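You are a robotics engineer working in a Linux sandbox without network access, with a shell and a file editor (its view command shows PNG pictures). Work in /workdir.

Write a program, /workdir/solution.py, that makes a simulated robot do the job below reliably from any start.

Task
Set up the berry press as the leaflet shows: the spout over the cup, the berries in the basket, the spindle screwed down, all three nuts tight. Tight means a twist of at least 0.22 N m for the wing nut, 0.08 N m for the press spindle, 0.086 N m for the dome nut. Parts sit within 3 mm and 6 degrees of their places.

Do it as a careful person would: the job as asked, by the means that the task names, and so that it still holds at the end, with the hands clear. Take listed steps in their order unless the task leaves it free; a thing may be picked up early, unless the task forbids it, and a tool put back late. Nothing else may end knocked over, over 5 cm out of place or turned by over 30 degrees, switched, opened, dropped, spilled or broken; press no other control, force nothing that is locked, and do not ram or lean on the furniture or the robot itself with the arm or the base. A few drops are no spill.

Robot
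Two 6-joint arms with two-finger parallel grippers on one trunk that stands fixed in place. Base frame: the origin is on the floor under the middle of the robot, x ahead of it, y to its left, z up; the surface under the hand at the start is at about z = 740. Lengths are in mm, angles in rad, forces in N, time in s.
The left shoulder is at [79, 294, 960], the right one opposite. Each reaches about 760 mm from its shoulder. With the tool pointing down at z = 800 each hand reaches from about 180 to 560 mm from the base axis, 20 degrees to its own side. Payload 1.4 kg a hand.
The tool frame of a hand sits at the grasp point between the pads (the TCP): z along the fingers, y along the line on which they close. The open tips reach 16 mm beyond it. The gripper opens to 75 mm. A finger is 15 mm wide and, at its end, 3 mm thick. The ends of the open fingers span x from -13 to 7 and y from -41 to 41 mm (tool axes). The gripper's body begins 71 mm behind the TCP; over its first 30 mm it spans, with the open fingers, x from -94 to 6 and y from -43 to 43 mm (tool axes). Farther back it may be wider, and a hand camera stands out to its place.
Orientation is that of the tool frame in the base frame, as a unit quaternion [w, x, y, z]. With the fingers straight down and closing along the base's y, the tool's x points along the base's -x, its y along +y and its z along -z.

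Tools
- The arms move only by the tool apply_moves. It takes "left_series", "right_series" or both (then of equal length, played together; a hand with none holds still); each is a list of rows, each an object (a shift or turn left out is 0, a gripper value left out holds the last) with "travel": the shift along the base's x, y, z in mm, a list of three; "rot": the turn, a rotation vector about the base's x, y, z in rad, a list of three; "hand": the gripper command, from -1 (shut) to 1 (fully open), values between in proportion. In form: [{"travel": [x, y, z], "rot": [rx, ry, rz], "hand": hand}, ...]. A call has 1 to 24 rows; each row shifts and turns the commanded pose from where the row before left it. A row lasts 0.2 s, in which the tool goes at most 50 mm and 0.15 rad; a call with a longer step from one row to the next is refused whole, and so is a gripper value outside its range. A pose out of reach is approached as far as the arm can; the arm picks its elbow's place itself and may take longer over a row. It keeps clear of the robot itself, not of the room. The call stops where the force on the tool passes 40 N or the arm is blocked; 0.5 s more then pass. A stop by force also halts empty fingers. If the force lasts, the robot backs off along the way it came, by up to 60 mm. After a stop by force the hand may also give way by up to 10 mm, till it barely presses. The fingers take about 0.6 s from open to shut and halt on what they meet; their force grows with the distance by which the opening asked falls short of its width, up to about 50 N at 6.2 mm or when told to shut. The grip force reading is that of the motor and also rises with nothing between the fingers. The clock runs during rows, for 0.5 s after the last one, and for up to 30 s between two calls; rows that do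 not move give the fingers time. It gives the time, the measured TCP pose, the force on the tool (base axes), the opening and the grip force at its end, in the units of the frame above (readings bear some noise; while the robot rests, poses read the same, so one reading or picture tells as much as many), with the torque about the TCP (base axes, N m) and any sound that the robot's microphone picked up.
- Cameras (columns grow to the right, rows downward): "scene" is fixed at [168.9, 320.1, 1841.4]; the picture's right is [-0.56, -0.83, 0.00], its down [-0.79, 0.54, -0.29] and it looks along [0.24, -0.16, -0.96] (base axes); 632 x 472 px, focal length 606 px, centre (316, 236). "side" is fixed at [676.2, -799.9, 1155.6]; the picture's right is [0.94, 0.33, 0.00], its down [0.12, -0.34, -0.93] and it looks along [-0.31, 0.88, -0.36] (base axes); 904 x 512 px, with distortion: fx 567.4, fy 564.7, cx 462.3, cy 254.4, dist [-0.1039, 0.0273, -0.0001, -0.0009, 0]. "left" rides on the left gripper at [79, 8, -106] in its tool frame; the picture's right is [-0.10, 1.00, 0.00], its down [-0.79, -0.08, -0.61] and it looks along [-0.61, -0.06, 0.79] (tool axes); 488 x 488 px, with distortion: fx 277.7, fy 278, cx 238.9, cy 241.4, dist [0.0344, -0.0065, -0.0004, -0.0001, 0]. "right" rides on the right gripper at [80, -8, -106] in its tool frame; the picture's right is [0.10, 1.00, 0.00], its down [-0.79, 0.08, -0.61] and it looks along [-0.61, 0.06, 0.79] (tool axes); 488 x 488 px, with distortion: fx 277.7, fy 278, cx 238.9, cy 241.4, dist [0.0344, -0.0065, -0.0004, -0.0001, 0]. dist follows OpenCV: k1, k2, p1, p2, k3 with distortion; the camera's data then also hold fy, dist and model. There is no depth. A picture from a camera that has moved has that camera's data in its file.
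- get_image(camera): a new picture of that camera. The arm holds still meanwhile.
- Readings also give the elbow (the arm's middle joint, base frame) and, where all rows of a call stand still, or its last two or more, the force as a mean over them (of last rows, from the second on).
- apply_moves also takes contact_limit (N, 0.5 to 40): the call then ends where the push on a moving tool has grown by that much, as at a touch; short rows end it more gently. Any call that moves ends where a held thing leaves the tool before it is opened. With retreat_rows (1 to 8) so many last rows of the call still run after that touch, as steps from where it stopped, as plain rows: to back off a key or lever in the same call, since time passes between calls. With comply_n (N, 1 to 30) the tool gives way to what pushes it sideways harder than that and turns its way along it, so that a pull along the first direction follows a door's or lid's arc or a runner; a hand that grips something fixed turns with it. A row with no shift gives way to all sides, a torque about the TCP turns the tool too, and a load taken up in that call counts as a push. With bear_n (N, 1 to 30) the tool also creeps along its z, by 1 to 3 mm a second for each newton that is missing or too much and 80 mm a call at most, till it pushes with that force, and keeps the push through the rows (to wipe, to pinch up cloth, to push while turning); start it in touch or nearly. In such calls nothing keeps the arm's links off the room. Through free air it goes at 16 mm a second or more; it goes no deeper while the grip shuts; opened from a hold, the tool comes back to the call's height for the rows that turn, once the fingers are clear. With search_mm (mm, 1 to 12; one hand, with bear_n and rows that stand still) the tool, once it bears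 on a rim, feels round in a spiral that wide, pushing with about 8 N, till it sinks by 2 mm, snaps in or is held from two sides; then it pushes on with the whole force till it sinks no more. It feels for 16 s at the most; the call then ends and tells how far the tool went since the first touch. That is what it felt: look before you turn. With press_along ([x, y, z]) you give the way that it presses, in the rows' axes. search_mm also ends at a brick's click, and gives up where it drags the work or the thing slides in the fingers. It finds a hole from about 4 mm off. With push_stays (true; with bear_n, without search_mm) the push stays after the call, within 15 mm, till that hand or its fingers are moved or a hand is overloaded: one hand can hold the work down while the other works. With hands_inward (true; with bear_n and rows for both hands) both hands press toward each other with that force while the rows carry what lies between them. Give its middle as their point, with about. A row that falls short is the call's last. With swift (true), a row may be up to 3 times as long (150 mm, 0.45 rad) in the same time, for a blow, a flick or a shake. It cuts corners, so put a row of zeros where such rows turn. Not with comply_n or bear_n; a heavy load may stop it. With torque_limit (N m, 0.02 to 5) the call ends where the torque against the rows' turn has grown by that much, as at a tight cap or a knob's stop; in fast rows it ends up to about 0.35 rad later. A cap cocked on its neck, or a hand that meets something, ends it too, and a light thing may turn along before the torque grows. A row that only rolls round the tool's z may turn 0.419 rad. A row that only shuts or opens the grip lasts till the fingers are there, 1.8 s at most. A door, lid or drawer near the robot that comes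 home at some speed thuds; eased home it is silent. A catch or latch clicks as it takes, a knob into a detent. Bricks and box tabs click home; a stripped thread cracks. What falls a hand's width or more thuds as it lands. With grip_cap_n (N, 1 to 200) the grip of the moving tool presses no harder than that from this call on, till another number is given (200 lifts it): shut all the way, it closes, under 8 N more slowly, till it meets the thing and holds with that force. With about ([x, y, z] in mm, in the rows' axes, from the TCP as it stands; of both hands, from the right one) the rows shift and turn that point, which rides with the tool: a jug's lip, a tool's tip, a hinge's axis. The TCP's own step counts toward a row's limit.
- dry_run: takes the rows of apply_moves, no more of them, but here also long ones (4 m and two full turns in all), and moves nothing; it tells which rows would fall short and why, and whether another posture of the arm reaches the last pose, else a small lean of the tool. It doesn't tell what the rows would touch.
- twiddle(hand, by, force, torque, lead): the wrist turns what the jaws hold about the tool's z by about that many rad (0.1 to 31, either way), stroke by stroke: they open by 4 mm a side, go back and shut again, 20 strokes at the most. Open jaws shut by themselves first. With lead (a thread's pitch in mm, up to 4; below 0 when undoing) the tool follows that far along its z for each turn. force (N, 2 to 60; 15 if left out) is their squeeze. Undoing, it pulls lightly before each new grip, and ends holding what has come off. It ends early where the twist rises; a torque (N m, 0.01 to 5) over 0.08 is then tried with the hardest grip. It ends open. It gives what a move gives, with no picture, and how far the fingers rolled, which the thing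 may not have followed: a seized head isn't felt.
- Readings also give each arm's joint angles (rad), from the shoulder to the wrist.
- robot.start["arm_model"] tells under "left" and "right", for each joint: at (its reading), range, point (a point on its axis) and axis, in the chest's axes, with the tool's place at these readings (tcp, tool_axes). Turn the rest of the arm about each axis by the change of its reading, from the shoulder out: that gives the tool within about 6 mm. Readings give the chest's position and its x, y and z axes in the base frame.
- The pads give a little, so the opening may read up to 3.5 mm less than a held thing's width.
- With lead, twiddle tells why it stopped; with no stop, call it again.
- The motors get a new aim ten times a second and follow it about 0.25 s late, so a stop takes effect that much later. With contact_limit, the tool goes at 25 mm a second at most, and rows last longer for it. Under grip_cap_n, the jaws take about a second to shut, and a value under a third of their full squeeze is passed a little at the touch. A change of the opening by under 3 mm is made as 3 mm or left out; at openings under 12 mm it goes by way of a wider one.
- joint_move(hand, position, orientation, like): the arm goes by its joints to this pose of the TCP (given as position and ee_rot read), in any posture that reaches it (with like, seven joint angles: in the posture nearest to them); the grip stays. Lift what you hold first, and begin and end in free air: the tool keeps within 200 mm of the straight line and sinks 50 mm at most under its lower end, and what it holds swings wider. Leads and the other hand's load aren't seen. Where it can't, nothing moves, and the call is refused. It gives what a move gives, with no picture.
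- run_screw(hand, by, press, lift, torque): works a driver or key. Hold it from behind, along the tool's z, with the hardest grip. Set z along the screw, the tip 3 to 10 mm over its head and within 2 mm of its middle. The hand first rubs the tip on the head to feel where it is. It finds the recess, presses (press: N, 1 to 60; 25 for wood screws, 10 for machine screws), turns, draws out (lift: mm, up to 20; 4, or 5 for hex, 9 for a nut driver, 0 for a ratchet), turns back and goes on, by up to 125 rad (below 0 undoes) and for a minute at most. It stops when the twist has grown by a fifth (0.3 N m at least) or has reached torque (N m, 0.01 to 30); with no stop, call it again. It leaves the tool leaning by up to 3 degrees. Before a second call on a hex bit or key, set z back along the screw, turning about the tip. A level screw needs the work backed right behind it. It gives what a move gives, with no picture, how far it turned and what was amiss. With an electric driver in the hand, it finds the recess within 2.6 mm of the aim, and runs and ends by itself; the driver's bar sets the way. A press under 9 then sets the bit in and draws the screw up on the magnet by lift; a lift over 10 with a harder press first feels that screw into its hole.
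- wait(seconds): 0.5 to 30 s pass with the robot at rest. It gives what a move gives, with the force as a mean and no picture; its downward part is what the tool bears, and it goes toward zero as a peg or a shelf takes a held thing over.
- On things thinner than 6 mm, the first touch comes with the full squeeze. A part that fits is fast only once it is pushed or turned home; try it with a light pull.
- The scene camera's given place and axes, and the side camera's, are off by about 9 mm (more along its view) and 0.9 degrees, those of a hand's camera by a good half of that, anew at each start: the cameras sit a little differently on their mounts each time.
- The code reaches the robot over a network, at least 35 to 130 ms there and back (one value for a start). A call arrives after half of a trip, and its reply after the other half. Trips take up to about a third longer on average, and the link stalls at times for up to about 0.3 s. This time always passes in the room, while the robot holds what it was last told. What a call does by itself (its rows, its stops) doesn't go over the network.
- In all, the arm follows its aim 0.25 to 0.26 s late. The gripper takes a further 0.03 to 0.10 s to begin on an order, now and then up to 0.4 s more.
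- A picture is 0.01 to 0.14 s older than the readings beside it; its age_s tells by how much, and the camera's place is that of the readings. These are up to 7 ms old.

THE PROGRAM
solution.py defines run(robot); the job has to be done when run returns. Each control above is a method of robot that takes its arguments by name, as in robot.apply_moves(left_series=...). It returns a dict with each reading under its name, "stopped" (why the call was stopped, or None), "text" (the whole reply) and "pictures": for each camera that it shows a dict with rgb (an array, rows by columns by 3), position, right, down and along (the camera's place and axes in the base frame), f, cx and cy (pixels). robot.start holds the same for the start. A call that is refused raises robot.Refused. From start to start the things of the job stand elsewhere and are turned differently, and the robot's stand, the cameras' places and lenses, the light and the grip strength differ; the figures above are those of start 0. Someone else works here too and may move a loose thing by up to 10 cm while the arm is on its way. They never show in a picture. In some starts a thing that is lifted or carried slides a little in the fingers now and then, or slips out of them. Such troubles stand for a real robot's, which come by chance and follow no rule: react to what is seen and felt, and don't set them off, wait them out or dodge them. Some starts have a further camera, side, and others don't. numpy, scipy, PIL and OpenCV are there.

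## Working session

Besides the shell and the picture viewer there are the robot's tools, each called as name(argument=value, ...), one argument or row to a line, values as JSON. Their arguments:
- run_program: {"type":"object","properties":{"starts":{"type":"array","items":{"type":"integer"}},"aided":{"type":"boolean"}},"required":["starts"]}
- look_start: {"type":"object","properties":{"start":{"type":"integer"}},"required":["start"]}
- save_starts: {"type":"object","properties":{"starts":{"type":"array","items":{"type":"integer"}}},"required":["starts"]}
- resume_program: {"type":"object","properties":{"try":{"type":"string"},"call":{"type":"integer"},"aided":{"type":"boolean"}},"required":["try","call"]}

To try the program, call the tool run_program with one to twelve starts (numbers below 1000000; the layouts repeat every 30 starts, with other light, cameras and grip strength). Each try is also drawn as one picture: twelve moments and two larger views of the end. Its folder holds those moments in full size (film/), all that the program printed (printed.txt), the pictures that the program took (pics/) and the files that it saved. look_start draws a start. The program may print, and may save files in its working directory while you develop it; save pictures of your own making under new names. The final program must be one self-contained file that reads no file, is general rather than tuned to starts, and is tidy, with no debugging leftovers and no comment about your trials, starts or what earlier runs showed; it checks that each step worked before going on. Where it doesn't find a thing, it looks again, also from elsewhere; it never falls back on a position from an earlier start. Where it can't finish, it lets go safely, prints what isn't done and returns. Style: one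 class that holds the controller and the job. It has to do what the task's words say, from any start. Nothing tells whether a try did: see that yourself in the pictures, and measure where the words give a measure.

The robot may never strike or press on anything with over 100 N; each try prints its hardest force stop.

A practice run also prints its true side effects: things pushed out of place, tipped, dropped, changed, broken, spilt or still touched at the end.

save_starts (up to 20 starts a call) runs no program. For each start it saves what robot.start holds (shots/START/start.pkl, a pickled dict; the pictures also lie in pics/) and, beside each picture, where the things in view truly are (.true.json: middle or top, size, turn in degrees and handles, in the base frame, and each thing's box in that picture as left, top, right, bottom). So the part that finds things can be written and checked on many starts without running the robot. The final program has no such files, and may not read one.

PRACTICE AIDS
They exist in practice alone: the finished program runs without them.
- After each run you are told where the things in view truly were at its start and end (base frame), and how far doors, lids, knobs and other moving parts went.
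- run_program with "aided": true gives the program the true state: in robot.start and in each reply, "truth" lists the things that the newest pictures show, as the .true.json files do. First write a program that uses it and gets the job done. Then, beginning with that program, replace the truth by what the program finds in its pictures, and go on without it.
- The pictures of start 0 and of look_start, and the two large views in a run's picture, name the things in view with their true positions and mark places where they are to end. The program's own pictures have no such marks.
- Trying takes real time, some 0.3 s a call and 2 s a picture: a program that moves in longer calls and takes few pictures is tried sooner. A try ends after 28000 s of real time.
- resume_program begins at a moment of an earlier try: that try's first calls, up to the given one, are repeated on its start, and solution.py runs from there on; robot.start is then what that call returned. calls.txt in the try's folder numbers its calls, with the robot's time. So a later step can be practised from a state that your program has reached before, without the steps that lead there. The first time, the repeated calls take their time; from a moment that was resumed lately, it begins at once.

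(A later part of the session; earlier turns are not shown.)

```bash
cd /workdir && cat src/p7_handle.py src/p8_screw.py
```

```text
    # ------------------------------------------------------------ taking and putting down

    def take(self, arm, part, grip, grasp):
        """Takes a part; grasp is the tool's pose in its frame. Returns False if it lies too unlike what was planned for."""
        lift, planned = part.lift(grip) * UP, self.pose_of(part)

        def slack(T):
            return arm.slack(np.array([T @ grasp, shifted(T @ grasp, lift)])).min()

        self.make_way(arm)
        for _ in range(3):
            self.travel(arm, shifted(self.pose_of(part) @ grasp, lift), grip.open)
            T = self.pinpoint(arm, part)
            if T is None:
                part.trust = 0
                raise Trouble("the %s is not where it was" % part.name)
            if norm(offset(T, planned) * (1, 1, 0, 0, 0, 100)) > 20 or slack(T) < min(0.6 * slack(planned), 0.09):
                return False
            miss = offset(shifted(T @ grasp, lift), arm.tool())
            if norm(miss[:2]) < 12 and norm(miss[3:]) < 0.2:
                break
        ray = unit(T[:3, 3] - (arm.tool() @ arm.mount)[:3, 3])
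        lead = self.straight(arm, arm.tool(), shifted(T @ grasp, 0.6 * lift), 15)
        lead += [arm.solve(shifted(T @ grasp, h * UP)) for h in np.arange(0.6 * lift[2] - 8, 14, -8)]
        if grip.grounded and part.seat is None:
            self.peck(arm, T @ grasp, 8, lead)
            error = self.depth_error(ray, arm.tool()[2, 3] - (T @ grasp)[2, 3], 3)
            T = shifted(T, error)
            dbg("   touch", error)
            if norm(offset(arm.tool(), T @ grasp)[:2]) > 2:
                self.peck(arm, T @ grasp)
        else:
            self.land(arm, T @ grasp, lead, 2.5)
        self.pick_up(arm, part, grip, T, grasp)
        return True

    def pick_up(self, arm, part, grip, T, grasp):
        """Shuts the fingers on a part at the pose T, and lifts it."""
        dbg("   at grasp", show(offset(arm.tool(), T @ grasp)))
        self.fingers(arm, 0, grip.squeeze)
        dbg("   gap", arm.gap, show(offset(arm.tool(), T @ grasp)), self.force(arm))
        if not grip.fits(arm.gap):
            part.trust = 0
            raise Trouble("the fingers missed the " + part.name)
        held = inv(arm.tool()) @ T
        if part.seat is None:
            part.origin = T
        arm.load, arm.grip, part.spot, part.seat = part, grip, None, None
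        arm.load_pose = arm.load_guess = shifted(held, (0, -(held @ grasp)[1, 3], 0))
        self.rise(arm, 0.5 * part.lift(grip))

    def feel_load(self, arm, view):
        """Finds from a picture how the load sits between the fingers, in which it may have slid."""
        part, tool = arm.load, arm.tool()
        across = unit(tool[:3, 1] * (1, 1, 0))
        axes = np.transpose([np.cross(across, UP), across, UP])
        guess, turn = tool @ arm.load_guess, 0.02 if part.turns < 24 else 0.001
        T, share = self.refit(view, part, guess, (2, 0.7, 0.6 if arm.grip.grounded else 1.2), 0.02, turn, axes)
        poses = [turned(guess, tool[:3, 3], angle * tool[:3, 1]) for angle in np.arange(-24, 25, 3) * DEG * (part.kind != "berries")]
        found = view.search(part.solids, poses, disc_of_shifts(12, 1.2) @ axes[:, [0, 2, 1]].T, self.screens(view, part, guess))
        slid, slid_share = self.refit(view, part, found[0][1], (1.5, 0.7, 1.5), 0.04, turn, axes) if found else (T, 0)
        if slid_share > max(1.2 * share, part.enough) + 0.07:
            dbg("   SLID", show(offset(slid, guess)))
            arm.load_pose = arm.load_guess = inv(tool) @ slid
        elif share > part.enough:
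            arm.load_pose = inv(tool) @ T

    def let_go(self, arm, spare, rise):
        """Opens the fingers and lifts the hand off. Returns the pose at which the part was left."""
        T = self.pose_of(arm.load)
        for _ in range(3):
            self.fingers(arm, min(arm.grip.width + spare, 75))
            if arm.gap > arm.grip.width + 4:
                arm.load = None
                self.rise(arm, rise)
                return T
            self.rise(arm, 6)
        raise Trouble("the fingers do not let go of the " + arm.load.name)

    def put_down(self, arm, T, tool):
        """Sets the load on the table at the pose T, with the tool at about this pose."""
        part = arm.load
        self.travel(arm, shifted(tool, 18 * UP))
        self.feel_load(arm, self.look(arm))
        spot = *(T @ inv(part.rest))[:2, 3], yaw_of(self.pose_of(part) @ inv(part.rest))
        goal = flat(*spot) @ part.rest @ inv(arm.load_pose)
        self.slide(arm, shifted(goal, -5 * UP), 6)
        dbg("   put", show(offset(arm.tool(), goal)), self.force(arm))
        left = self.let_go(arm, arm.grip.spare, part.lift(arm.grip)) @ inv(part.rest)
        part.spot = np.array([*left[:2, 3], yaw_of(left)])
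        self.unsettle(part, 5, 0.1)

    def set_down(self, arm):
        """Puts the load on the best free spot that the hand can reach as it holds it, or else back where it lay."""
        part, grip = arm.load, copy(arm.grip)
        grip.grasps, grip.strains = (part.alike @ inv(arm.load_pose))[None], np.zeros(1)
        spots, spot_costs = self.free_spots(part)
        for height in (0, 4, 10, 20):
            poses = shifted(spots, height * UP)
            costs = self.hold_costs(arm, grip, poses, part.lift(grip))[:, 0]
            for i in np.argsort(costs.min(1) + spot_costs)[:150]:
                option = self.clear_hold(arm, part, poses[i], grip.grasps[0], costs[i], part.lift(grip), grip.open)
                if option:
                    return self.put_down(arm, spots[i], option[1])
        tools = part.origin @ grip.grasps[0]
        self.put_down(arm, part.origin, tools[arm.slack(tools).argmax()])

    def set_aside(self, part, keep_out):
        """Moves a part to a free spot outside these outlines."""
        leg = self.plan_carry(part, {arm: (np.zeros(len(part.grip.grasps)), {}) for arm in self.arms}, keep_out)
        dbg("ASIDE", part.name, leg.arm.name, leg.place[:3, 3])
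        if self.take(leg.arm, part, leg.grip, leg.grasp):
            self.put_down(leg.arm, leg.place, leg.tool)

    # ------------------------------------------------------------ fitting

    def seat_for(self, part):
        """Where in the frame a part is to end."""
        return pose(p=np.add(part.step.place, self.parts[part.step.on].seat[:3, 3] if part.step.on else 0))

    def end_holds(self, part):
        """For each arm, the costs and the holds with which it can let go of a part at its place."""
        step = part.step
        yaws = np.arange(0, PI, 15 * DEG) if part.kind == "wing" else [0]
        poses = [self.pose_of(self.frame) @ self.seat_for(part) @ pose(rot_z(yaw), step.release * UP) for yaw in yaws]
        return {arm: self.clear_holds(arm, part, part.grip, poses, step.entry - step.release + 15, part.grip.width + 9,
                                      -CATCH * (part.kind in THREADS)) for arm in self.arms}

    def fetch(self, part):
        """Takes a part, by way of the table where need be. Returns the arm, and the part's turn in the frame."""
        for _ in range(9):
            _, arm, grip, grasp, T, tool, last = self.plan_carry(part, self.end_holds(part))
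            dbg("PLAN", part.name, arm.name, "last" if last else T[:3, 3], "lean %.0f %.0f" % tuple(np.arctan2(-t[2, 0], -t[2, 2]) / DEG for t in (self.pose_of(part) @ grasp, tool)), arm.solve(tool), self.robot.t)
            arm.tried.append(self.pose_of(part) @ grasp)
            taken = self.take(arm, part, grip, grasp)
            arm.tried.pop()
            if taken:
                arm.tried.append(tool)
                if last:
                    return arm, yaw_of(inv(self.pose_of(self.frame)) @ tool @ inv(grasp))
                self.put_down(arm, T, tool)
                arm.tried.pop()
        raise Trouble("the %s could not be brought to the frame" % part.name)

    def vantage(self, arm, goal):
        """A pose of the tool near goal, and turned like it, from which the frame is seen past the load."""
        best = self.outlook(arm, goal), goal
        for distance, height in product((35, 60, 85, 110), (0, 25)):
            if best[0] > GOOD_SIGHT or not arm.load and best[0] > FAIR_SIGHT:
                break
            for heading in np.arange(12) * PI / 6:
                T = shifted(goal, rot_z(heading) @ (distance, 0, height))
                if arm.slack(T) > 0.1 and self.room(arm, [arm.solve(T)], arm.gap)[0] > 8:
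                    best = max(best, (self.outlook(arm, T) - distance / 4, T), key=lambda option: option[0])
        dbg("   vantage %.0f %.0f" % (self.outlook(arm, goal), best[0]), offset(best[1], goal)[:3])
        return best[1]

    def visit_press(self, arm, goal, gap=None):
        """Takes the tool to the pose goal by the frame, and makes sure on the way where the frame is."""
        goal = inv(self.pose_of(self.frame)) @ goal
        for again in (False, True):
            if again:
                self.find_again([self.frame])
            self.make_way(arm)
            self.travel(arm, self.vantage(arm, self.pose_of(self.frame) @ goal), gap)
            if self.sight(arm, self.look(arm), self.frame, hopeless=0.25) is not None:
                break
        goal = arm.bias @ self.pose_of(self.frame) @ goal
        if norm(offset(goal, arm.tool())[:3]) > 25:
            self.travel(arm, goal)

    def look_at_press(self, arm, name=None):
        """Finds the frame in a new picture, and the named part on it. Returns the view and the frame's pose."""
        view = self.look(arm)
        self.sight(arm, view, self.frame)
        frame = arm.bias @ self.pose_of(self.frame)
        if name:
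            part = self.parts[name]
            T, share = self.refit(view, part, frame @ part.seat, (1.2, 1.2, 0.5), 0.005, 0.01 if part.turns < 24 else 0.001)
            if share > 0.3:
                part.seat[:2, 3] = (inv(frame) @ T)[:2, 3]
        return view, frame

    def aim_at_seat(self, arm, yaw):
        """From a new picture, the tool's pose that has the load on its seat with this turn."""
        view, frame = self.look_at_press(arm, arm.load.step.on)
        self.feel_load(arm, view)
        return frame @ self.seat_for(arm.load) @ pose(rot_z(yaw)) @ inv(arm.load_pose)

    def line_up(self, arm, yaw):
        """Hovers with the load over what takes it. Returns the tool's pose for the seat."""
        height = arm.load.step.entry + 11
        tool = self.pose_of(self.frame) @ self.seat_for(arm.load) @ pose(rot_z(yaw)) @ inv(arm.load_pose)
        self.visit_press(arm, shifted(tool, height * UP))
        for _ in range(3):
            tool = self.aim_at_seat(arm, yaw)
            miss = offset(shifted(tool, height * UP), arm.tool())
            dbg("   line up", show(miss))
            if norm(miss[:2]) < 4 and norm(miss[3:]) < 0.035 and abs(miss[2]) < 6:
                break
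            self.follow(arm, [arm.solve(shifted(tool, (height + h) * UP)) for h in (7, 4, 1.5, 0)])
        return tool

    def peck(self, arm, rim, depth=5, lead=()):
        """Comes straight down from a little above the pose rim, and bears lightly on what is there."""
        now = arm.tool()
        if now[2, 3] < rim[2, 3] + 6:
            self.follow(arm, [arm.solve(shifted(now, h * UP)) for h in np.arange(rim[2, 3] - now[2, 3] + 9, 0, -6)[::-1]])
            self.resync(arm)
            lead = self.straight(arm, arm.tool(), shifted(rim, 12 * UP), 15)
        self.follow(arm, [*lead, *(arm.solve(shifted(rim, h * UP)) for h in (11, 7, 4, 1.5, -0.5, -0.6 * depth, -depth))])

    @staticmethod
    def depth_error(ray, height, doubt):
        """How far off a thing is that was felt this much higher than seen, given the doubt about its depth along ray."""
        height, spread = np.clip(height, -7, 7), doubt ** 2 * ray[2] * ray
        return np.append(spread[:2] * height / (spread[2] + 0.7), height)

    def wiggle(self, arm, radius):
        """Presses the load down lightly while it circles and rocks a little."""
        T, centre, path = arm.tool(), self.pose_of(arm.load)[:3, 3], []
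        for k in range(1, 18):
            u = min(k / 8, (17 - k) / 3, 1) * rot_z(k * 2 * PI / 6.5)[:, 0]
            path.append(arm.solve(shifted(turned(T, centre, 1.5 * DEG * u), radius * u)))
        self.follow(arm, path, force=-3 * UP)

    def sink(self, arm, z):
        """Lowers the load till the tool is at this height or goes no farther."""
        for _ in range(4):
            before = arm.tool()[2, 3]
            if before < z + 0.5:
                break
            self.slide(arm, shifted(arm.tool(), (z - before - 3) * UP), 6)
            if arm.tool()[2, 3] > z + 0.5:
                self.wiggle(arm, 1.5)
            dbg("   sink", arm.tool()[2, 3] - z, self.force(arm))
            if arm.tool()[2, 3] > before - 1:
                break

    def work_in(self, arm, yaw):
        """Feels the load into what takes it, and turns it onto its thread if it has one."""
        part, step = arm.load, arm.load.step
        tool = self.line_up(arm, yaw)
        ray = unit(self.pose_of(part)[:3, 3] - (arm.tool() @ arm.mount)[:3, 3])
        ahead = unit(ray * (1, 1, 0))
        way = step.entry - step.release
        margin = min(way / 2, 2 * step.play)
        for a, b in SEARCH:
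            self.peck(arm, shifted(tool, step.entry * UP + a * ahead + b * np.cross(UP, ahead)))
            x = offset(arm.tool(), tool)
            if part.kind == "berries":
                self.slide(arm, shifted(tool, step.release * UP), 6)
            elif way:
                self.wiggle(arm, 3)
                if arm.tool()[2, 3] < tool[2, 3] + step.entry - margin:
                    self.sink(arm, tool[2, 3] + step.release)
            dbg("   work in", a, b, show(x)[:3], show(offset(arm.tool(), tool)), "entry", step.entry, self.force(arm))
            tool = self.aim_at_seat(arm, yaw)
            miss = offset(arm.tool(), tool)
            dbg("   seen", show(miss))
            sunk = way and miss[2] < step.release + margin
            if part.kind in THREADS:
                if norm(miss[:2]) < (8 if sunk else 3) and self.catch_thread(arm):
                    return
            elif sunk and norm(miss[:2]) < max(step.play + 1.2, way / 3):
                return
            if miss[2] > step.entry - 3:
                tool = shifted(tool, self.depth_error(ray, miss[2] - step.entry, 2 if part.size < 30 else 1))
        raise Trouble("the %s does not go in" % part.name)

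    def inspect(self, part, arm=None):
        """Looks at a part on the frame, first from where this arm is. Returns how far it lies from its seat.

        That is a shift, a lean and a turn. A part that isn't seen from any side counts as lost.
        """
        spread, turn = (0.5, 0.5, 3) if part.kind in THREADS else (1.5, 1.5, 2), 0.03 if part.turns < 24 else 0.001
        marks, eyes = apply(self.pose_of(part), part.cloud[::9]), []
        for k in range(5):
            if k or not arm:
                arm = self.go_look(marks, np.ones(len(marks)), eyes)[0]
            if self.outlook(arm, arm.tool()) < FAIR_SIGHT:
                continue
            view, frame = self.look_at_press(arm)
            T = frame @ part.seat
            if part.kind == "berries":
                seen = view.shows_colour(part, grid_of(shifted(T, 38 * UP), 14, 14, 2), self.screens(view, part, T))
            else:
                T, share = self.refit(view, part, T, spread, 0.015, turn)
                if share < 0.7 and part.kind not in THREADS:
                    askew, askew_share = view.fit_askew(part.solids, T, turn, self.screens(view, part, T))
                    dbg("   askew %.2f %.2f" % (share, askew_share), show(offset(askew, T)))
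                    if askew_share > share + 0.25:
                        T, share = askew, askew_share
                seen = share > part.enough
            if part.kind == "pan":
                seen &= any(score > SPOUT for score, _ in view.spout_turns(part, T, 0.02, self.screens(view, part, T)))
            if seen:
                seat = inv(frame) @ T
                part.seat, part.trust = pose(rot_z(yaw_of(seat)), seat[:3, 3]), SURE
                dbg("   SEAT", part.name, show(np.r_[offset(seat, self.seat_for(part))[:3], lean_of(seat), 0, yaw_of(seat)]))
                return np.append(offset(seat, self.seat_for(part))[:3], (lean_of(seat), yaw_of(seat)))
        self.lose(part)
        raise Trouble("the %s is not seen in its place" % part.name)

    def sits_right(self, part, arm=None):
        """Whether a part without a thread is seen to be home in its seat."""
        *aside, height, lean, turn = self.inspect(part, arm)
        centred = norm(aside) < max(part.step.play + 1.2, part.step.entry / 3)
        return centred and height < 2.5 and lean < 4 * DEG and (part.turns > 1 or abs(turn) < 3.2 * DEG)

    # ------------------------------------------------------------ screwing

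    @staticmethod
    def arc(arm, T, centre, start, end, step=0.14):
        """Readings that turn the pose T about the upright through centre, from one angle to another."""
        angles = np.linspace(start, end, int(abs(end - start) / step) + 2)[1:]
        return [arm.solve(turned(T, centre, angle * UP)) for angle in angles]

    def swing(self, arm, part, T, centre):
        """The longest run of angles, as (low, high), through which the hand at T can turn about centre."""
        angles = np.arange(-120, 121, 5) * DEG + wrap(arm.bearing(centre) - yaw_of(T) - PI)
        tools = np.array([turned(T, centre, a * UP) for a in angles])
        able = np.minimum(arm.slack(tools), arm.slack(shifted(tools, 10 * UP))) > 0.035
        if able.any():
            able[able] = self.room(arm, arm.solve(tools[able]), part.grip.width + 20, [part], False) > 0
        runs = [run for run in np.split(np.arange(len(able)), np.flatnonzero(np.diff(able)) + 1) if able[run[0]]]
        return tuple(angles[max(runs, key=len)[[0, -1]]]) if runs else (0, 0)

    def room_to_catch(self, arm, yaw):
        """The turn nearest to yaw from which the hand can screw its load on a little."""
        T = self.pose_of(self.frame) @ self.seat_for(arm.load) @ pose(rot_z(yaw), arm.load.step.release * UP)
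        low, high = self.swing(arm, arm.load, T @ inv(arm.load_pose), T[:3, 3])
        return yaw + np.clip(0, low + CATCH, high)

    def stays_put(self, arm):
        """Whether the load stays where it is under a light pull."""
        before = arm.q
        self.follow(arm, [before] * 3, force=7 * UP)
        rise, give = arm.tool()[2, 3] - arm.tool(before)[2, 3], (arm.jacobian(before)[2] ** 2 / STIFFNESS).sum()
        dbg("   pull %.1f %.2f" % (rise, rise / give))
        stays = rise < 1.9 * give
        if stays:
            self.follow(arm, [before] * 3)
        return stays

    def catch_thread(self, arm):
        """Turns the load on a little. Returns whether it has taken on its thread."""
        self.follow(arm, self.arc(arm, arm.tool(), self.pose_of(arm.load)[:3, 3], 0, -CATCH, 0.1), force=-2.5 * UP)
        return self.stays_put(arm)

    def screwing_hold(self, part):
        """The arm and the hold that turn a part farthest in a stroke, and the angles of that stroke."""
        options, T = [], self.pose_of(part)
        for arm, lean in product(self.arms, np.array([15, 10, 20, 5, 26, 33]) * DEG):
            tool = T @ pinch(THREADS[part.kind].grip * UP, 0, lean, 3)
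            low, high = self.swing(arm, part, tool, T[:3, 3])
            options.append((min(high - low, 205 * DEG) - abs(lean - 15 * DEG), arm, tool, low, high))
        return max(options, key=lambda option: option[0])[1:]

    def stroke(self, arm, thread, hold, centre, start, end, push):
        """Turns the gripped part from one angle toward another. Returns the angle reached, and whether it's tight.

        The twist that the robot reads holds its joints' friction too, so it has to be well above the one asked for.
        """
        angle, firm = start, 0
        while angle > end + 0.03:
            path = self.arc(arm, hold, centre, angle, end, 0.2)
            stopped = self.send(arm, self.commands(arm, path, -push * UP), torque_limit=0.07 + 0.5 * thread.tight, swift=True)
            angle = angle + wrap(yaw_of(arm.tool()) - yaw_of(hold) - angle + PI / 2) - PI / 2 if stopped else end
            dbg("   stroke %.0f %.0f" % (angle / DEG, end / DEG), self.twist(arm), stopped and stopped[:70], arm.tool()[2, 3] - hold[2, 3])
            if not stopped and self.twist(arm) < 0.17:
                break
            for step in range(16):
                self.follow(arm, self.arc(arm, hold, centre, angle, angle - 0.05, 0.03), force=-push * UP)
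                angle -= 0.05
                dbg("      step", self.twist(arm))
                firm += self.twist(arm) > 1.3 * thread.tight + 0.13
                if firm > 3 or self.twist(arm) > thread.tight + 0.4:
                    return angle, True
                if not firm and (angle < end - 0.1 or step > 1 and self.twist(arm) < 0.13):
                    break
        return angle, False

    def screw_down(self, part):
        """Turns a part that has taken on its thread, stroke by stroke, till it is tight on its seat."""
        thread, seat = THREADS[part.kind], self.seat_for(part)
        arm, hold, low, high = self.screwing_hold(part)
        dbg("SCREW", part.name, arm.name, "lean %.0f" % (lean_of(hold) / DEG - 180), low / DEG, high / DEG)
        if part.kind == "wing":
            low = (low + high - PI) / 2
        first = part.seat
        grasp = inv(self.pose_of(part)) @ hold
        yaw, angle = 0.0, None
        for stroke in range(int((first[2, 3] - seat[2, 3] + 5) / thread.pitch * 2 * PI / np.clip(high - low, 1, PI)) + 4):
            start = min(low + 0.15 + (yaw - low - 0.15) % PI, high) if part.kind == "wing" else high
            if angle is None:
                T = self.pose_of(self.frame) @ pose(first[:3, :3], part.seat[:3, 3])
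                self.visit_press(arm, shifted(turned(T @ grasp, T[:3, 3], start * UP), 25 * UP), thread.open)
                frame = self.look_at_press(arm)[1]
            T = frame @ pose(first[:3, :3], part.seat[:3, 3])
            hold, centre = T @ grasp, T[:3, 3]
            if angle is not None:
                self.follow(arm, self.arc(arm, shifted(hold, 4 * UP), centre, angle, start, 0.35), swift=True)
            self.land(arm, turned(hold, centre, start * UP), tolerance=2.5)
            self.fingers(arm, 0)
            dbg("   regrip", arm.gap, self.robot.t)
            if not part.grip.fits(arm.gap):
                raise Trouble("the fingers missed the " + part.name)
            angle, tight = self.stroke(arm, thread, hold, centre, start, low, 2 * (stroke < 2))
            yaw = angle
            z = max(part.seat[2, 3] - (start - angle) / (2 * PI) * thread.pitch, seat[2, 3])
            part.seat = pose(first[:3, :3] @ rot_z(yaw), (*seat[:2, 3], z))
            self.fingers(arm, thread.open)
            if arm.calls > 8:
                self.resync(arm)
            if tight:
                self.rise(arm, 35)
                dbg("   count", z - seat[2, 3])
                if min(z - seat[2, 3], self.inspect(part, arm)[2]) < 2:
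                    part.seat = pose(first[:3, :3] @ rot_z(yaw), seat[:3, 3])
                    return
                angle = None
        self.rise(arm, 35)
        part.caught = self.inspect(part, arm)[2] < part.step.release - 2
        raise Trouble("the %s does not get tight" % part.name)
```

```bash
cd /workdir && grep -n "PLAN\|Trouble\|ASIDE\|DONE" runs/050_start125/out.txt | cut -c1-190 | sed -n 1,70p
```

```text
85:PLAN cup left last lean -0 -0 [ 0.73  1.04  1.08  1.04  1.57 -0.72] 115.2
114:PLAN pan left last lean 15 15 [0.49 0.39 2.02 0.63 1.79 1.12] 157.1
166:PLAN disc left last lean -0 -0 [ 0.5   0.83  1.34  1.    1.57 -0.53] 220.4
168:Trouble: the disc is not where it was
197:PLAN disc left last lean -0 -0 [ 0.5   0.82  1.35  0.99  1.57 -0.54] 248.3
199:Trouble: the disc is not where it was
227:PLAN disc left last lean -12 -12 [ 0.62  0.8   1.44  0.99  1.76 -1.19] 279.9
253:PLAN basket left last lean 15 15 [0.45 0.56 1.61 0.78 1.74 0.7 ] 311.8
286:PLAN berries left last lean 15 15 [ 0.45  0.5   1.57  0.83  1.55 -0.06] 353.2
310:PLAN plate right last lean -25 -25 [0.69 0.98 0.95 1.01 1.21 1.99] 378.1
356:PLAN yoke right last lean 35 35 [1.1  0.83 0.96 0.94 2.09 0.81] 462.9
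391:PLAN wing 1 right last lean 25 25 [ 1.1   0.61  1.19  0.9   1.45 -0.35] 552.6
473:PLAN wing 2 right last lean 42 42 [ 0.85  0.81  0.98  0.63  1.37 -0.3 ] 759.8
548:PLAN spindle right [262.04  18.5  746.5 ] lean 40 40 [ 0.89  0.37  2.37 -0.01  1.   -0.96] 968.6
558:PLAN spindle right [292.04 -48.5  746.5 ] lean -12 -12 [0.77 0.66 1.95 0.57 1.4  1.23] 996.5
567:PLAN spindle right [262.04 -11.5  746.5 ] lean -12 -12 [0.95 0.77 1.76 0.8  1.51 0.36] 1016.3
576:PLAN spindle right [292.04 -48.5  746.5 ] lean -12 -12 [0.77 0.66 1.95 0.57 1.4  1.23] 1034.8
585:PLAN spindle right [262.04 -11.5  746.5 ] lean -12 -12 [0.95 0.77 1.76 0.8  1.51 0.36] 1052.6
594:PLAN spindle right [292.04 -48.5  746.5 ] lean -12 -12 [0.77 0.66 1.95 0.57 1.4  1.23] 1070.4
603:PLAN spindle right [262.04 -11.5  746.5 ] lean -12 -12 [0.95 0.77 1.76 0.8  1.51 0.36] 1088.2
612:PLAN spindle right [292.04 -48.5  746.5 ] lean -12 -12 [0.77 0.66 1.95 0.57 1.4  1.23] 1106.1
621:PLAN spindle right [262.04 -11.5  746.5 ] lean -12 -12 [0.95 0.77 1.76 0.8  1.51 0.36] 1124.0
630:Trouble: the spindle could not be brought to the frame
631:PLAN spindle right [292.04 -48.5  746.5 ] lean -12 -12 [0.77 0.66 1.95 0.57 1.4  1.23] 1149.3
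640:PLAN spindle right [262.04 -11.5  746.5 ] lean -12 -12 [0.95 0.77 1.76 0.8  1.51 0.36] 1167.6
649:PLAN spindle right [292.04 -48.5  746.5 ] lean -12 -12 [0.77 0.66 1.95 0.57 1.4  1.23] 1185.8
658:PLAN spindle right [262.04 -11.5  746.5 ] lean -12 -12 [0.95 0.77 1.76 0.8  1.51 0.36] 1203.6
667:PLAN spindle right [292.04 -48.5  746.5 ] lean -12 -12 [0.77 0.66 1.96 0.57 1.4  1.23] 1223.5
676:PLAN spindle right [262.04 -11.5  746.5 ] lean -12 -12 [0.95 0.77 1.76 0.8  1.51 0.36] 1241.8
685:PLAN spindle right [292.04 -48.5  746.5 ] lean -12 -12 [0.77 0.66 1.96 0.57 1.39 1.23] 1260.7
694:PLAN spindle right [262.04 -11.5  746.5 ] lean -12 -12 [0.95 0.77 1.76 0.8  1.51 0.36] 1278.8
703:PLAN spindle right [292.04 -48.5  746.5 ] lean -12 -12 [0.77 0.67 1.96 0.57 1.39 1.23] 1297.2
712:Trouble: the spindle could not be brought to the frame
713:PLAN spindle right [262.04 -11.5  746.5 ] lean -12 -12 [0.95 0.77 1.76 0.8  1.51 0.36] 1322.5
722:PLAN spindle right [292.04 -48.5  746.5 ] lean -12 -12 [0.77 0.66 1.96 0.57 1.39 1.23] 1344.3
731:PLAN spindle right [262.04 -11.5  746.5 ] lean -12 -12 [0.95 0.77 1.76 0.8  1.51 0.36] 1362.9
740:PLAN spindle right [292.04 -48.5  746.5 ] lean -12 -12 [0.77 0.66 1.96 0.57 1.39 1.23] 1382.4
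749:PLAN spindle right [262.04 -11.5  746.5 ] lean -12 -12 [0.95 0.77 1.76 0.8  1.51 0.36] 1400.2
758:PLAN spindle right [292.04 -48.5  746.5 ] lean -12 -12 [0.77 0.66 1.96 0.57 1.39 1.23] 1419.1
767:PLAN spindle right [262.04 -11.5  746.5 ] lean -12 -12 [0.95 0.77 1.76 0.8  1.51 0.36] 1437.2
776:PLAN spindle right [292.04 -48.5  746.5 ] lean -12 -12 [0.77 0.66 1.96 0.57 1.39 1.23] 1459.3
785:PLAN spindle right [262.04 -11.5  746.5 ] lean -12 -12 [0.95 0.77 1.76 0.8  1.51 0.36] 1477.5
794:Trouble: the spindle could not be brought to the frame
795:PLAN spindle right [292.04 -48.5  746.5 ] lean -12 -12 [0.77 0.66 1.96 0.57 1.39 1.23] 1502.7
804:PLAN spindle right [262.04 -11.5  746.5 ] lean -12 -12 [0.95 0.77 1.76 0.8  1.51 0.36] 1521.1
813:PLAN spindle right [292.04 -48.5  746.5 ] lean -12 -12 [0.77 0.66 1.96 0.57 1.39 1.23] 1539.5
822:PLAN spindle right [262.04 -11.5  746.5 ] lean -12 -12 [0.95 0.77 1.76 0.8  1.51 0.36] 1557.5
831:PLAN spindle right [292.04 -48.5  746.5 ] lean -12 -12 [0.77 0.66 1.96 0.57 1.39 1.23] 1575.3
840:PLAN spindle right [262.04 -11.5  746.5 ] lean -12 -12 [0.95 0.77 1.76 0.8  1.51 0.36] 1593.1
849:PLAN spindle right [292.04 -48.5  746.5 ] lean -12 -12 [0.77 0.66 1.96 0.57 1.39 1.23] 1611.2
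858:PLAN spindle right [262.04 -11.5  746.5 ] lean -12 -12 [0.95 0.77 1.76 0.8  1.51 0.36] 1629.1
867:PLAN spindle right [292.04 -48.5  746.5 ] lean -12 -12 [0.77 0.66 1.96 0.57 1.39 1.23] 1648.5
876:Trouble: the spindle could not be brought to the frame
877:PLAN spindle right [262.04 -11.5  746.5 ] lean -12 -12 [0.95 0.77 1.76 0.8  1.51 0.36] 1673.5
886:PLAN spindle right [292.04 -48.5  746.5 ] lean -12 -12 [0.77 0.66 1.96 0.57 1.39 1.23] 1693.8
895:PLAN spindle right [262.04 -11.5  746.5 ] lean -12 -12 [0.95 0.77 1.76 0.8  1.51 0.36] 1712.3
904:PLAN spindle right [292.04 -48.5  746.5 ] lean -12 -12 [0.77 0.66 1.96 0.57 1.39 1.23] 1730.9
913:PLAN spindle right [262.04 -11.5  746.5 ] lean -12 -12 [0.95 0.77 1.76 0.8  1.51 0.36] 1749.4
922:PLAN spindle right [292.04 -48.5  746.5 ] lean -12 -12 [0.77 0.66 1.96 0.57 1.39 1.23] 1767.8
931:PLAN spindle right [262.04 -11.5  746.5 ] lean -12 -12 [0.95 0.77 1.76 0.8  1.51 0.36] 1785.8
940:PLAN spindle right [292.04 -48.5  746.5 ] lean -12 -12 [0.77 0.66 1.96 0.57 1.39 1.23] 1804.2
949:PLAN spindle right [262.04 -11.5  746.5 ] lean -12 -12 [0.95 0.77 1.76 0.8  1.51 0.36] 1822.8
958:Trouble: the spindle could not be brought to the frame
959:PLAN spindle right [292.04 -48.5  746.5 ] lean -12 -12 [0.77 0.66 1.96 0.57 1.39 1.23] 1848.2
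968:PLAN spindle right [262.04 -11.5  746.5 ] lean -12 -12 [0.95 0.77 1.76 0.79 1.51 0.36] 1865.6
977:PLAN spindle right [292.04 -48.5  746.5 ] lean -12 -12 [0.77 0.66 1.96 0.57 1.39 1.23] 1883.9
986:PLAN spindle right [262.04 -11.5  746.5 ] lean -12 -12 [0.95 0.77 1.76 0.79 1.51 0.36] 1901.8
995:PLAN spindle right [292.04 -48.5  746.5 ] lean -12 -12 [0.77 0.66 1.96 0.57 1.39 1.23] 1919.8
1004:PLAN spindle right [262.04 -11.5  746.5 ] lean -12 -12 [0.95 0.77 1.76 0.79 1.51 0.36] 1937.7
1013:PLAN spindle right [292.04 -48.5  746.5 ] lean -12 -12 [0.77 0.66 1.96 0.57 1.39 1.23] 1955.8
```

```bash
cd /workdir && cat src/p2_models.py; cat dev/hooks.py; cat dev/t_f.py; cat dev/build.py
```

```text
# ---------------------------------------------------------------- the parts and the fingers
# Each part has its origin at the middle of its underside. The frame's origin lies under the
# press axis, with the posts along x and the cup toward -y.

POST_X, POST_TOP, SHOULDER, PLATTER, RING_Y = 80.0, 180.6, 152.7, 52.3, -92.8
BASE_PLATE = [(-104.5, 59.7), (-104.5, -60), (-40, -127.5), (40, -127.5), (104.5, -60), (104.5, 59.7)]


def yoke_solids(z):
    return [prism(box(-93.7, 93.7, -11.9, 11.9), z, z + 15.5, (0.7, 1, 0.5), step=2.5, trim=1),
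            Lathe([(11.9, 15.5, 0.6), (11.9, 20.2, 1), (7.4, 20.2, 1), (7.4, 15.5, 0)], pose(p=z * UP), step=1.5),
            *[Lathe([(4.7, 15.6, 1.5)], pose(p=(x, 0, z))) for x in (-POST_X, POST_X)]]


SOLIDS = {
    "frame": [
        prism(BASE_PLATE, 3.5, 12, (0.3, 1, 0), step=4, trim=12),
        Lathe([(22.6, 15.5, 0.5), (22.6, 12, 0.3)], pose(p=(0, RING_Y, 0)), 0, 3),
        Lathe([(25, 12, 0), (25, 45.4, 0), (56.7, 45.4, 0.5), (56.7, PLATTER, 1), (0, PLATTER, 0)], outline=0),
        *[Lathe([(11, 12, 0), (11, 20.6, 0.5), (6.9, 25.4, 0.3), (6.9, SHOULDER, 1), (3.9, SHOULDER, 0.3),
                 (3.9, POST_TOP, 1), (0, POST_TOP, 0)], pose(p=(x, 0, 0)), step=2.5) for x in (-POST_X, POST_X)]],
    "cup": [Lathe([(0, 0, 0), (20.45, 0, 0.5), (24, 31.6, 0.5), (24.3, 33.1, -1), (23.9, 34.15, -1), (22.8, 34.6, -1),
                   (21.75, 34.15, -1), (21.3, 33.1, -1), (21.3, 31.6, 0), (17.2, 3, 0.3), (0, 3, 0)])],
    "pan": [
        Lathe([(0, 0, 0), (49.3, 0, 0.5), (50, 20, 1), (46.9, 20, 1), (46.9, 4.2, 0.5), (3.7, 4.2, 0.5),
               (3.7, 11, 1), (0, 11, 0)], step=2.5),
        prism(box(-9, 9, -82, -50), 1.3, 3.8, (0.5, 0.3, 0)),
        *[prism(box(x, x + 3, -82, -50), 3.8, 13, (0, 1, 0.5)) for x in (-9, 6)]],
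    "disc": [Lathe([(5.3, 0, 0.3), (26.5, 0, 0.6), (26.5, 9.2, 1), (5.3, 9.2, 1.5), (5.3, 0, 0)])],
    "basket": [Lathe([(27.1, 0, 0.3), (30, 0, 0.6), (30, 67, 1), (27.1, 67, 1), (27.1, 0, 0)])],
    "berries": [Lathe([(0, 0, 0), (19.3, 0, -1), (23, 4.1, -1), (24.1, 12.4, -1), (24.4, 25.6, -1), (22.3, 36.3, -1),
                       (13.7, 41, -1), (0, 41.5, 0)])],
    "plate": [Lathe([(0, 0, 0), (26.5, 0, 0.5), (26.5, 9, 1), (10, 9.9, 0.6), (10, 32, 1), (0, 32, 0)])],
    "yoke": yoke_solids(0),
    "wing": [
        Lathe([(0, 0, 0), (9, 0, 0.7), (9.2, 10.3, 1), (4.4, 10.3, 1), (4.4, 2, 0), (0, 2, 0)], step=1.5),
        *[prism([(8 * s, 2.4), (18.2 * s, 7.6), (20.6 * s, 18.8), (13.5 * s, 21.3), (8.3 * s, 11)], -2, 2,
                (1, 1, 1), pose(rot_x(PI / 2)), 1.5) for s in (-1, 1)]],
    "spindle": [Lathe([(0, 0, 0), (5.3, 0, 1), (6.8, 1.5, 0), (6.8, 44.2, 0.3), (13.1, 44.2, 1), (13.1, 56.1, 1),
                       (3.8, 56.1, 0.3), (3.8, 74, 1), (0, 74, 0)], step=1.5)],
    "handle": [
        Lathe([(4.4, 0, 0.5), (13.9, 0, 1), (13.9, 10, 0.6), (4.4, 10, 1), (4.4, 0, 0)], step=1.5),
        *[Lathe([(3.8, 13, 0), (3.85, 27.1, 0), (5.1, 30.1, 0), (5.1, 36.6, 0), (2.7, 38.5, 0.7), (0, 39, 0)],
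                pose(rot_z(k * PI / 2) @ rot_y(PI / 2), (0, 0, 5.2)), step=1.5) for k in range(4)]],
    "dome": [Lathe([(0, 0, 0), (9.5, 0, 1), (9.5, 7.9, 0.5), (9.05, 8.9, 0), (9.05, 12, 0.3), (6.9, 16, 0.3),
                    (4.6, 19.1, 0.3), (0, 19.1, 0)], step=1.2)],
    "leaflet": [prism([(-96, 0), (97, 0), (60, 265), (50, 265)], -210, 210, (1, 1, 1), pose(rot_z(PI / 2) @ rot_x(PI / 2)), 12)],
    "holder": [Lathe([(0, 0, 0), (28, 0, 0.6), (28, 25.8, 1), (7.8, 25.8, 1), (7.8, 4, 0.2), (0, 4, 0)])],
}

# How much brighter, redder and bluer than the table each kind of thing is on the whole, as logarithms.
STEEL, BRASS = (0, -0.12, 0.22), (-0.43, 0.135, -0.4)
TINTS = {"frame": (-0.66, 0.52, 0.16), "cup": (-0.1, -0.12, 0.25), "pan": STEEL, "disc": (-0.14, 0.07, -0.11),
         "basket": (-0.17, -0.03, 0.08), "berries": (-0.52, 0.43, 0.38), "plate": STEEL, "yoke": (-0.79, 0.56, 0.05),
         "wing": BRASS, "spindle": (-0.12, -0.06, 0.14), "handle": (-0.77, -0.04, 0.14), "dome": BRASS,
         "leaflet": (0.22, -0.04, 0.24), "holder": (-0.9, 0.25, 0.08)}

# The share of a kind's edges that has to show for a match to be more likely right than wrong.
SHARES = {"frame": 0.25, "cup": 0.32, "pan": 0.3, "disc": 0.35, "basket": 0.36, "berries": 0.33, "plate": 0.37, "yoke": 0.27,
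          "wing": 0.3, "spindle": 0.29, "handle": 0.28, "dome": 0.38, "leaflet": 0.17, "holder": 0.28}

# The order in which the kinds are sought in a picture: the plainest first, and together those that may be mixed up.
ROUNDS = [["frame"], ["leaflet"], ["yoke", "holder", "handle", "berries", "pan"], ["cup", "plate", "disc", "wing", "dome"],
          ["basket", "spindle"]]

# Sections of a finger in the tool frame: z and thickness at its front, x, y and z of its back edge.
FINGER = [(15, 2.95, 5.1, 0.06, 15), (8, 4.27, -3.5, 0.04, 14.42), (-2, 6.0, -10.56, 0.15, 7.37),
          (-12, 7.85, -16.35, 0.19, 1.09), (-28, 14.51, -24.57, 0.78, -7.79),
          (-44, 21.21, -32.81, 1.35, -16.75), (-56, 26.01, -40.34, 1.82, -25.32)]
ROBOT = Hull(STAND * list(product((-1, 1), repeat=3)))
RAIL = Hull([(x, y, z) for x in (-94, 9) for y in (-110, 110) for z in (-100, -55)])


def finger_solids(gap, pad=0.0):
    """Both fingers at this opening; with pad, widened by that much to mask what lies near them."""
    solids = []
    for s in (-1, 1):
        cuts = [np.array([(7.09, s * (gap / 2 + thick + pad), z + pad), (xb, s * (gap / 2 + yb - pad), zb + pad),
                          (7.09, s * (gap / 2 + 0.39 - 0.06 * z - pad), z + pad)]) for z, thick, xb, yb, zb in FINGER]
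        if pad:
            cuts.append(cuts[-1] + [(0, 0, -2), (-30, 0, -32), (0, 0, -2)])
            solids += [Hull(np.vstack(cuts[:4])), Hull(np.vstack(cuts[3:]))]
            continue
        for a, b in zip(cuts, cuts[1:]):
            lines = [line(p, q, w, 1.5) for p, q, w in zip(a, b, (1, 1, 0.3))]
            solids.append(Hull(np.vstack([a, b]), lines + [line(a[0], a[2], 3, 1.5)] * (a is cuts[0])))
    return solids


def pinch(point, heading, tilt, depth):
    """The tool's pose that has the middle of the pads at point, and the tips depth below it."""
    R = aim(0, tilt)
    ahead, _, height = R @ np.transpose([(7.1, 0, -20), (7.1, 0, 15.3), (-3.5, 0, 14.4), (-11, 0, 7), (-11, 0, -20)])
    tip = height.argmin()
    level = height[tip] + depth
    middle = np.mean([np.interp(level, height[tip::way], ahead[tip::way]) for way in (1, -1)])
    return pose(rot_z(heading), point) @ pose(R, (-middle, 0, -level))


class Grip:
    """A way to pinch a part as it lies on the table.

    The pads go to one of the points, at one of the headings and tilts (in degrees), and the tips reach
    depth below it; grounded tips then rest on something. The hand comes in open by width + spare.
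    """

    def __init__(self, points, headings, depth, width, spare=22, squeeze=200, grounded=True, risk=0,
                 tilts=(-25, -12, 0, 15, 25, 35, 42, 48, 52)):
        self.width, self.spare, self.squeeze, self.grounded, self.risk = width, spare, squeeze, grounded, risk
        self.height, self.open = points[0][2], min(width + spare, 75)
        self.pinches = np.array([pinch(point, np.arctan2(point[1], point[0]) * (width == 3) + heading * DEG, tilt * DEG, depth)
                                 for point in points for heading in headings for tilt in tilts])
        self.grasps = self.strains = None

    def fits(self, gap):
        """Whether the fingers, shut to this opening, have the part between them."""
        return max(self.width - 5, 0.8) < gap < self.width + 4


FAR = dict(grounded=False, tilts=(25, 40, 48, 53, 57, 59, 61))
RIM = [48.5 * rot_z(a * DEG)[:, 0] + 14 * UP for a in range(-45, 226, 15)]
COLLAR = 12.5

# For each part: how many turns leave it alike, its weight, the grip that sets it in its place,
# and shallow or askew grips that only serve to bring it nearer.
HANDLING = {
    "cup": (24, 0.5, Grip([(0, 0, 22)], [0], 13, 44, 20, 25, False)),
    "pan": (1, 2.1, Grip(RIM, [-90, 90], 7.5, 3, grounded=False)),
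    "disc": (24, 0.2, Grip([(0, 0, 5.5)], [0], 5.5, 53, 20)),
    "basket": (24, 1.5, Grip([(0, 0, 50)], [0], 13, 60, 15, 25, False)),
    "berries": (24, 0.4, Grip([(0, 0, 29)], [0], 6, 47, 24, 5, False)),
    "plate": (24, 0.7, Grip([(0, 0, 21)], [0], 11.5, 20, 18), Grip([(0, 0, 27)], [0], 7, 20, **FAR)),
    "yoke": (2, 4.6, Grip([(x, 0, 9) for x in (0, -30, 30, -60, 60, -84, 84)], [0], 9, 24),
             Grip([(0, 0, 18.5)], range(45, 136, 9), 3, 24, 14, tilts=FAR["tilts"])),
    "wing": (2, 0.2, Grip([(0, 0, 5.5)], [0], 5.5, 18.4), Grip([(0, 0, 5.5)], [-36, -18, 18, 36], 5.5, 18.4, 26),
             *[Grip([(-16.5 - x, 0, 16)], range(-30, 31, 10), 4, 4, risk=0.6 * x, **FAR) for x in (0, 3, 5.5)]),
    "spindle": (24, 1.0, Grip([(COLLAR, 0, 12)], [0, 180], 12, 26, tilts=(-36, -25, -12, 0, 15, 30, 42, 48, 52)),
                Grip([(COLLAR, 0, 12)], [-22, 22, 158, 202], 12, 26, 28),
                Grip([(COLLAR - 1.3, 0, 23)], [*range(-120, -59, 10), *range(60, 121, 10)], 3, 12, **FAR)),
    "handle": (4, 0.5, Grip([(0, 0, 5.5)], [45], 5.5, 27.8, 18)),
    "dome": (24, 0.2, Grip([(0, 0, 6)], [0], 6, 19)),
}

# The leaflet's steps: the part that each one sits on and its place from there, the heights above
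# that place at which it enters and at which it is let go, and how far it may lie aside.
Step = namedtuple("Step", "on place entry release play")
STEPS = {
    "cup": Step(None, (0, RING_Y, 12), 3.5, 0, 1.5),
    "pan": Step(None, (0, 0, PLATTER), 6.3, 0, 1.5),
    "disc": Step("pan", (0, 0, 4), 6.8, 0, 1.5),
    "basket": Step("disc", (0, 0, 0), 9.2, 0, 1.5),
    "berries": Step("basket", (0, 0, 9.2), 58, 40, 5),
    "plate": Step("basket", (0, 0, 50.5), 16.5, 0, 1.5),
    "yoke": Step(None, (0, 0, SHOULDER), POST_TOP - SHOULDER, 0, 1.5),
    "wing 1": Step(None, (-POST_X, 0, SHOULDER + 15.5), 12.4, 7.8, 1.5),
    "wing 2": Step(None, (POST_X, 0, SHOULDER + 15.5), 12.4, 7.8, 1.5),
    "spindle": Step(None, (0, 0, SHOULDER - 12), 32.2, 24.3, 1.5),
    "handle": Step("spindle", (0, 0, 56.1), 17.9, 0, 1.5),
    "dome": Step("spindle", (0, 0, 66.9), 7.1, 7.1, 1.5),
}

# A thread's pitch, the twist that makes it tight, the height on the part at which the fingers
# turn it, and the opening at which they go round it.
Thread = namedtuple("Thread", "pitch tight grip open")
THREADS = {"wing": Thread(1.25, 0.22, 7, 50), "spindle": Thread(6.0, 0.08, 48, 40), "dome": Thread(1.25, 0.086, 6, 33)}
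RESTS = {"spindle": pose(rot_y(81.6 * DEG), (-37, 0, 6.5))}


class Part:
    """A thing on the table. It lies at spot (x, y, yaw), sits at seat in the frame, or is in a hand."""

    def __init__(self, name, slot):
        self.name, self.kind, self.slot = name, name.split()[0], slot
        self.solids, self.rest = SOLIDS[self.kind], RESTS.get(self.kind, pose())
        self.step, self.enough = STEPS.get(name), {"frame": 0.42, "cup": 0.42, "berries": 0.27, "spindle": 0.25}.get(name, 0.33)
        self.spot = self.seat = self.origin = None
        self.trust, self.caught = 0.0, False
        self.points = np.vstack([solid.edges(eye)[:, :3] for solid in self.solids for eye in 900 * np.eye(3)])
        self.cloud = self.points[::len(self.points) // 90 + 1]
        self.size, self.centre = norm(self.points, axis=1).max(), self.points.mean(0)
        self.top = apply(self.rest, self.points)[:, 2].max()
        self.radius = norm(apply(self.rest, self.points)[:, :2], axis=1).max()
        self.tint = np.array(TINTS[self.kind])
        self.turns, self.weight, *self.grips = HANDLING.get(self.kind, (24 if name == "holder" else 1, 0))
        self.grip = self.grips[0] if self.grips else None
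        self.yaws = 1 if self.kind in RESTS else self.turns
        self.alike = np.array([pose(rot_z(2 * PI * k / self.turns)) for k in range(self.turns)])
        for grip in self.grips:
            grip.grasps = self.alike[:None if grip is self.grip else self.yaws] @ (inv(self.rest) @ grip.pinches)[:, None]
            grip.strains = (self.weight * np.cross(grip.pinches[:, :3, 3], grip.pinches[:, :3, 1])[:, 2] / 170) ** 2 + grip.risk

    def footprint(self, T):
        """Evenly spaced points round the outline that the part has from above at the pose T."""
        corners = cv2.convexHull(apply(T, self.points)[:, :2].astype(np.float32))[:, 0] @ (1, 1j)
        corners = np.append(corners, corners[0])
        marks = np.append(0, np.cumsum(np.abs(np.diff(corners))))
        return planar(np.interp(np.linspace(0, marks[-1], int(marks[-1] / 25) + 9)[1:], marks, corners))

    def spot_at(self, T):
        """The spot of the part at the pose T, turned as little from its known spot as its symmetry allows."""
        T, known = T @ inv(self.rest), 0 if self.spot is None else self.spot[2]
        return np.array([*T[:2, 3], known + wrap(yaw_of(T) - known, 2 * PI / self.yaws) * (self.yaws < 24)])

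    def lift(self, grip):
        """How far above its hold the hand hovers on the table."""
        return max(45.0, self.top - grip.height + 35)

import sys, pickle, time, os, traceback
ORDER = list(STEPS)
np.set_printoptions(precision=2, suppress=True, linewidth=200)
sys.stdout = open('out.txt', 'w', buffering=1)
NAMES = {'berry press frame': 'frame', 'enamel juice cup': 'cup', 'spouted juice pan': 'pan', 'grooved drain disc': 'disc',
         'perforated press basket': 'basket', 'muslin berry parcel': 'berries', 'pressing plate': 'plate', 'press yoke': 'yoke',
         'cross handle': 'handle', 'wing nut': 'wing', 'press spindle': 'spindle', 'dome nut': 'dome', 'spindle holder': 'holder', 'leaflet': 'leaflet'}
def truth_spots(things):
    out = {}
    for t in things:
        k = NAMES.get(t['name'], t['name']); c = np.array(t['centre']); R = rot_z(t['yaw'] * DEG)
        if k == 'wing': k = 'wing 2' if 'wing 1' in out else 'wing 1'
        p = c + R @ [0, {'frame': 34, 'pan': 16}.get(k, 0), 0]
        out[k] = np.array([p[0], p[1], (t['yaw'] - 90 * (k == 'spindle')) * DEG])
    return out
class Counting:
    def __init__(s, robot): s.r = robot; s.n = 0; s.start = robot.start; s.Refused = robot.Refused; s.log = []; s.truth = robot.start.get('truth'); s.t = 0
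    def __getattr__(s, k):
        f = getattr(s.r, k)
        def g(**kw):
            r = f(**kw); s.n += 1
            if 'truth' in r and r['truth']: s.truth = r['truth']
            s.t = r.get('time_s', s.t)
            with open('calls.pkl', 'ab') as fh: pickle.dump((s.n, k, kw, {a: b for a, b in r.items() if a != 'pictures'}), fh)
            if r.get('stopped'): print('   !! call', s.n, k, 'stopped:', r['stopped'])
            snd = [l for l in r.get('text', '').split('\n') if 'sound' in l or 'heard' in l]
            if snd: print('   !! call', s.n, snd)
            return r
        return g
def overlay(view, items, name, sc=2):
    im = cv2.resize(view.rgb[:, :, ::-1], None, fx=sc, fy=sc, interpolation=cv2.INTER_CUBIC)
    for px, col in zip(items, [(0, 255, 0), (255, 255, 0), (255, 0, 255), (0, 255, 255)] * 5):
        for u, v in px:
            cv2.circle(im, (int(((u + .5) * sc - .5) * 16), int(((v + .5) * sc - .5) * 16)), 9, col, -1, cv2.LINE_AA, 4)
    os.makedirs('ov', exist_ok=True); cv2.imwrite('ov/%s.jpg' % name, im, [1, 88])
def show(x): return np.r_[x[:3], np.array(x[3:]) / DEG].round(2)
def _true_rel(j, part, T):
    if not j.robot.truth or part.spot is not None: return ''
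    th = [t for t in j.robot.truth if NAMES.get(t['name']) == part.kind]; F = truth_spots(j.robot.truth).get('frame')
    if not th or F is None or getattr(j, '_seen', None) is None: return ''
    mid = {'pan': (0, -16, 10)}.get(part.kind, (0, 0, part.points[:, 2].max() / 2))
    mine = apply(inv(j._seen) @ T, mid); t = min(th, key=lambda t: norm(apply(inv(flat(*F)), t['centre']) - mine))
    return 'ERR %s tilt %s' % (j._seen[:3, :3] @ (mine - apply(inv(flat(F[0], F[1], F[2] + wrap(yaw_of(j._seen) - F[2]).clip(-0.009, 0.009))), t['centre'])), t['tilt'])
_lap = BerryPress.look_at_press
def _lap2(j, arm, name=None):
    j._seen = None; v, j._seen = _lap(j, arm, name); return v, j._seen
BerryPress.look_at_press = _lap2
def _note(j, view, part, T, others, share, x, chi):
    if not hasattr(view, 'tag'): view.tag = '%04d' % j.robot.n; view.items = []
    view.items.append(view.samples(part.solids, T, others)[1]); overlay(view, view.items, view.tag)
    print('   see', view.tag, part.name, 'share %.2f chi %.1f' % (share, chi), show(x), _true_rel(j, part, T))
    os.makedirs('fits', exist_ok=True)
    with open('fits/%s.pkl' % view.tag, 'ab') as f:
        pickle.dump(dict(part=part.name, T=T, cam=view.T, share=share, tools=[(a.name, a.tool(), a.gap, a.load and a.load.name) for a in j.arms],
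                         others={p.name: j.pose_of(p) for p in j.parts.values()}, seated=[p.name for p in j.parts.values() if p.seat is not None]), f)
BerryPress.note = _note
def save_state(j, name, **extra):
    d = {k: v for k, v in vars(j).items() if not callable(v) and k not in ('robot', 'reply', 'parts', 'arms', 'left', 'right', 'frame')}
    parts = {k: {a: v for a, v in vars(p).items() if a not in ('solids', 'grip', 'grips', 'cloud', 'grasps', 'size', 'points', 'step', 'enough', 'alike', 'top', 'radius', 'tint', 'weight', 'centre')} for k, p in j.parts.items()}
    class P(pickle.Pickler):
        def persistent_id(s, o): return o.name if isinstance(o, (Arm, Part)) else [(p.name, p.grips.index(o) if o in p.grips else 0) for p in j.parts.values() if o in p.grips or p.name == 'dome'][0] if isinstance(o, Grip) else None
    os.makedirs('ck', exist_ok=True)
    with open('ck/%s.pkl' % name, 'wb') as f: P(f).dump((d, [dict(vars(a)) for a in j.arms], parts, extra, j.robot.n))
    print('CHECKPOINT', name, 'call', j.robot.n, 't', j.robot.t)
def load_state(j, run, name):
    import glob
    class U(pickle.Unpickler):
        def persistent_load(s, k): return j.parts[k[0]].grips[k[1]] if isinstance(k, tuple) else j.left if k == 'left' else j.right if k == 'right' else j.parts[k]
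    d, arms, parts, extra, n = U(open(sorted(glob.glob('/workdir/runs/%s*/ck/%s.pkl' % (run, name)))[0], 'rb')).load()
    vars(j).update(d); j.robot.n = n
    for a, v in zip(j.arms, arms): vars(a).update(v)
    if 'yoke' not in parts or ('yoke_solids' in globals() and parts['yoke']['seat'] is not None and name not in ('x',) and ('_done' in name and ORDER.index(name[:-5]) >= ORDER.index('yoke') or any(parts[k]['seat'] is not None for k in ('wing 1',)))):
        j.frame.solids = SOLIDS['frame'] + yoke_solids(SHOULDER); j.parts.pop('yoke', None); parts.pop('yoke', None)
    for k, v in parts.items(): vars(j.parts[k]).update({a: b for a, b in v.items() if a != 'grip'})
    return extra
def true_of(j, *names, cam='scene'):
    j.robot.get_image(camera=cam)
    for t in j.robot.truth:
        if NAMES.get(t['name']) in names: print('   TRUE', {k: v for k, v in t.items() if k not in ('box', 'size')})
def dbg(*a):
    if a and a[0] == 'DONE': save_state(a[2], a[1] + '_done'); print('cpu %.0f' % time.process_time())
    else: print(*a)

def run(robot):
    robot = Counting(robot); j = BerryPress(robot)
    _survey = j.survey
    def survey():
        _survey(); save_state(j, 'survey')
        print('SPOTS', {p.name: (None if p.spot is None else p.spot.round(1).tolist(), round(p.trust, 1)) for p in j.parts.values()})
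    j.survey = survey
    try:
        j.work()
    except Exception:
        print('CRASH', traceback.format_exc())
    print('END t', robot.t, 'cpu', time.process_time(), 'calls', robot.n)
import glob,sys
src=''.join(open(f).read() for f in sorted(glob.glob('/workdir/src/p*.py')))
open('/workdir/dev/core.py','w').write(src)
if len(sys.argv)>1 and sys.argv[1]=='final':
    open('/workdir/solution.py','w').write(src)
elif len(sys.argv)>1:
    open('/workdir/solution.py','w').write(src+'\n'+open('/workdir/dev/hooks.py').read()+'\n'+open(sys.argv[1]).read())
```

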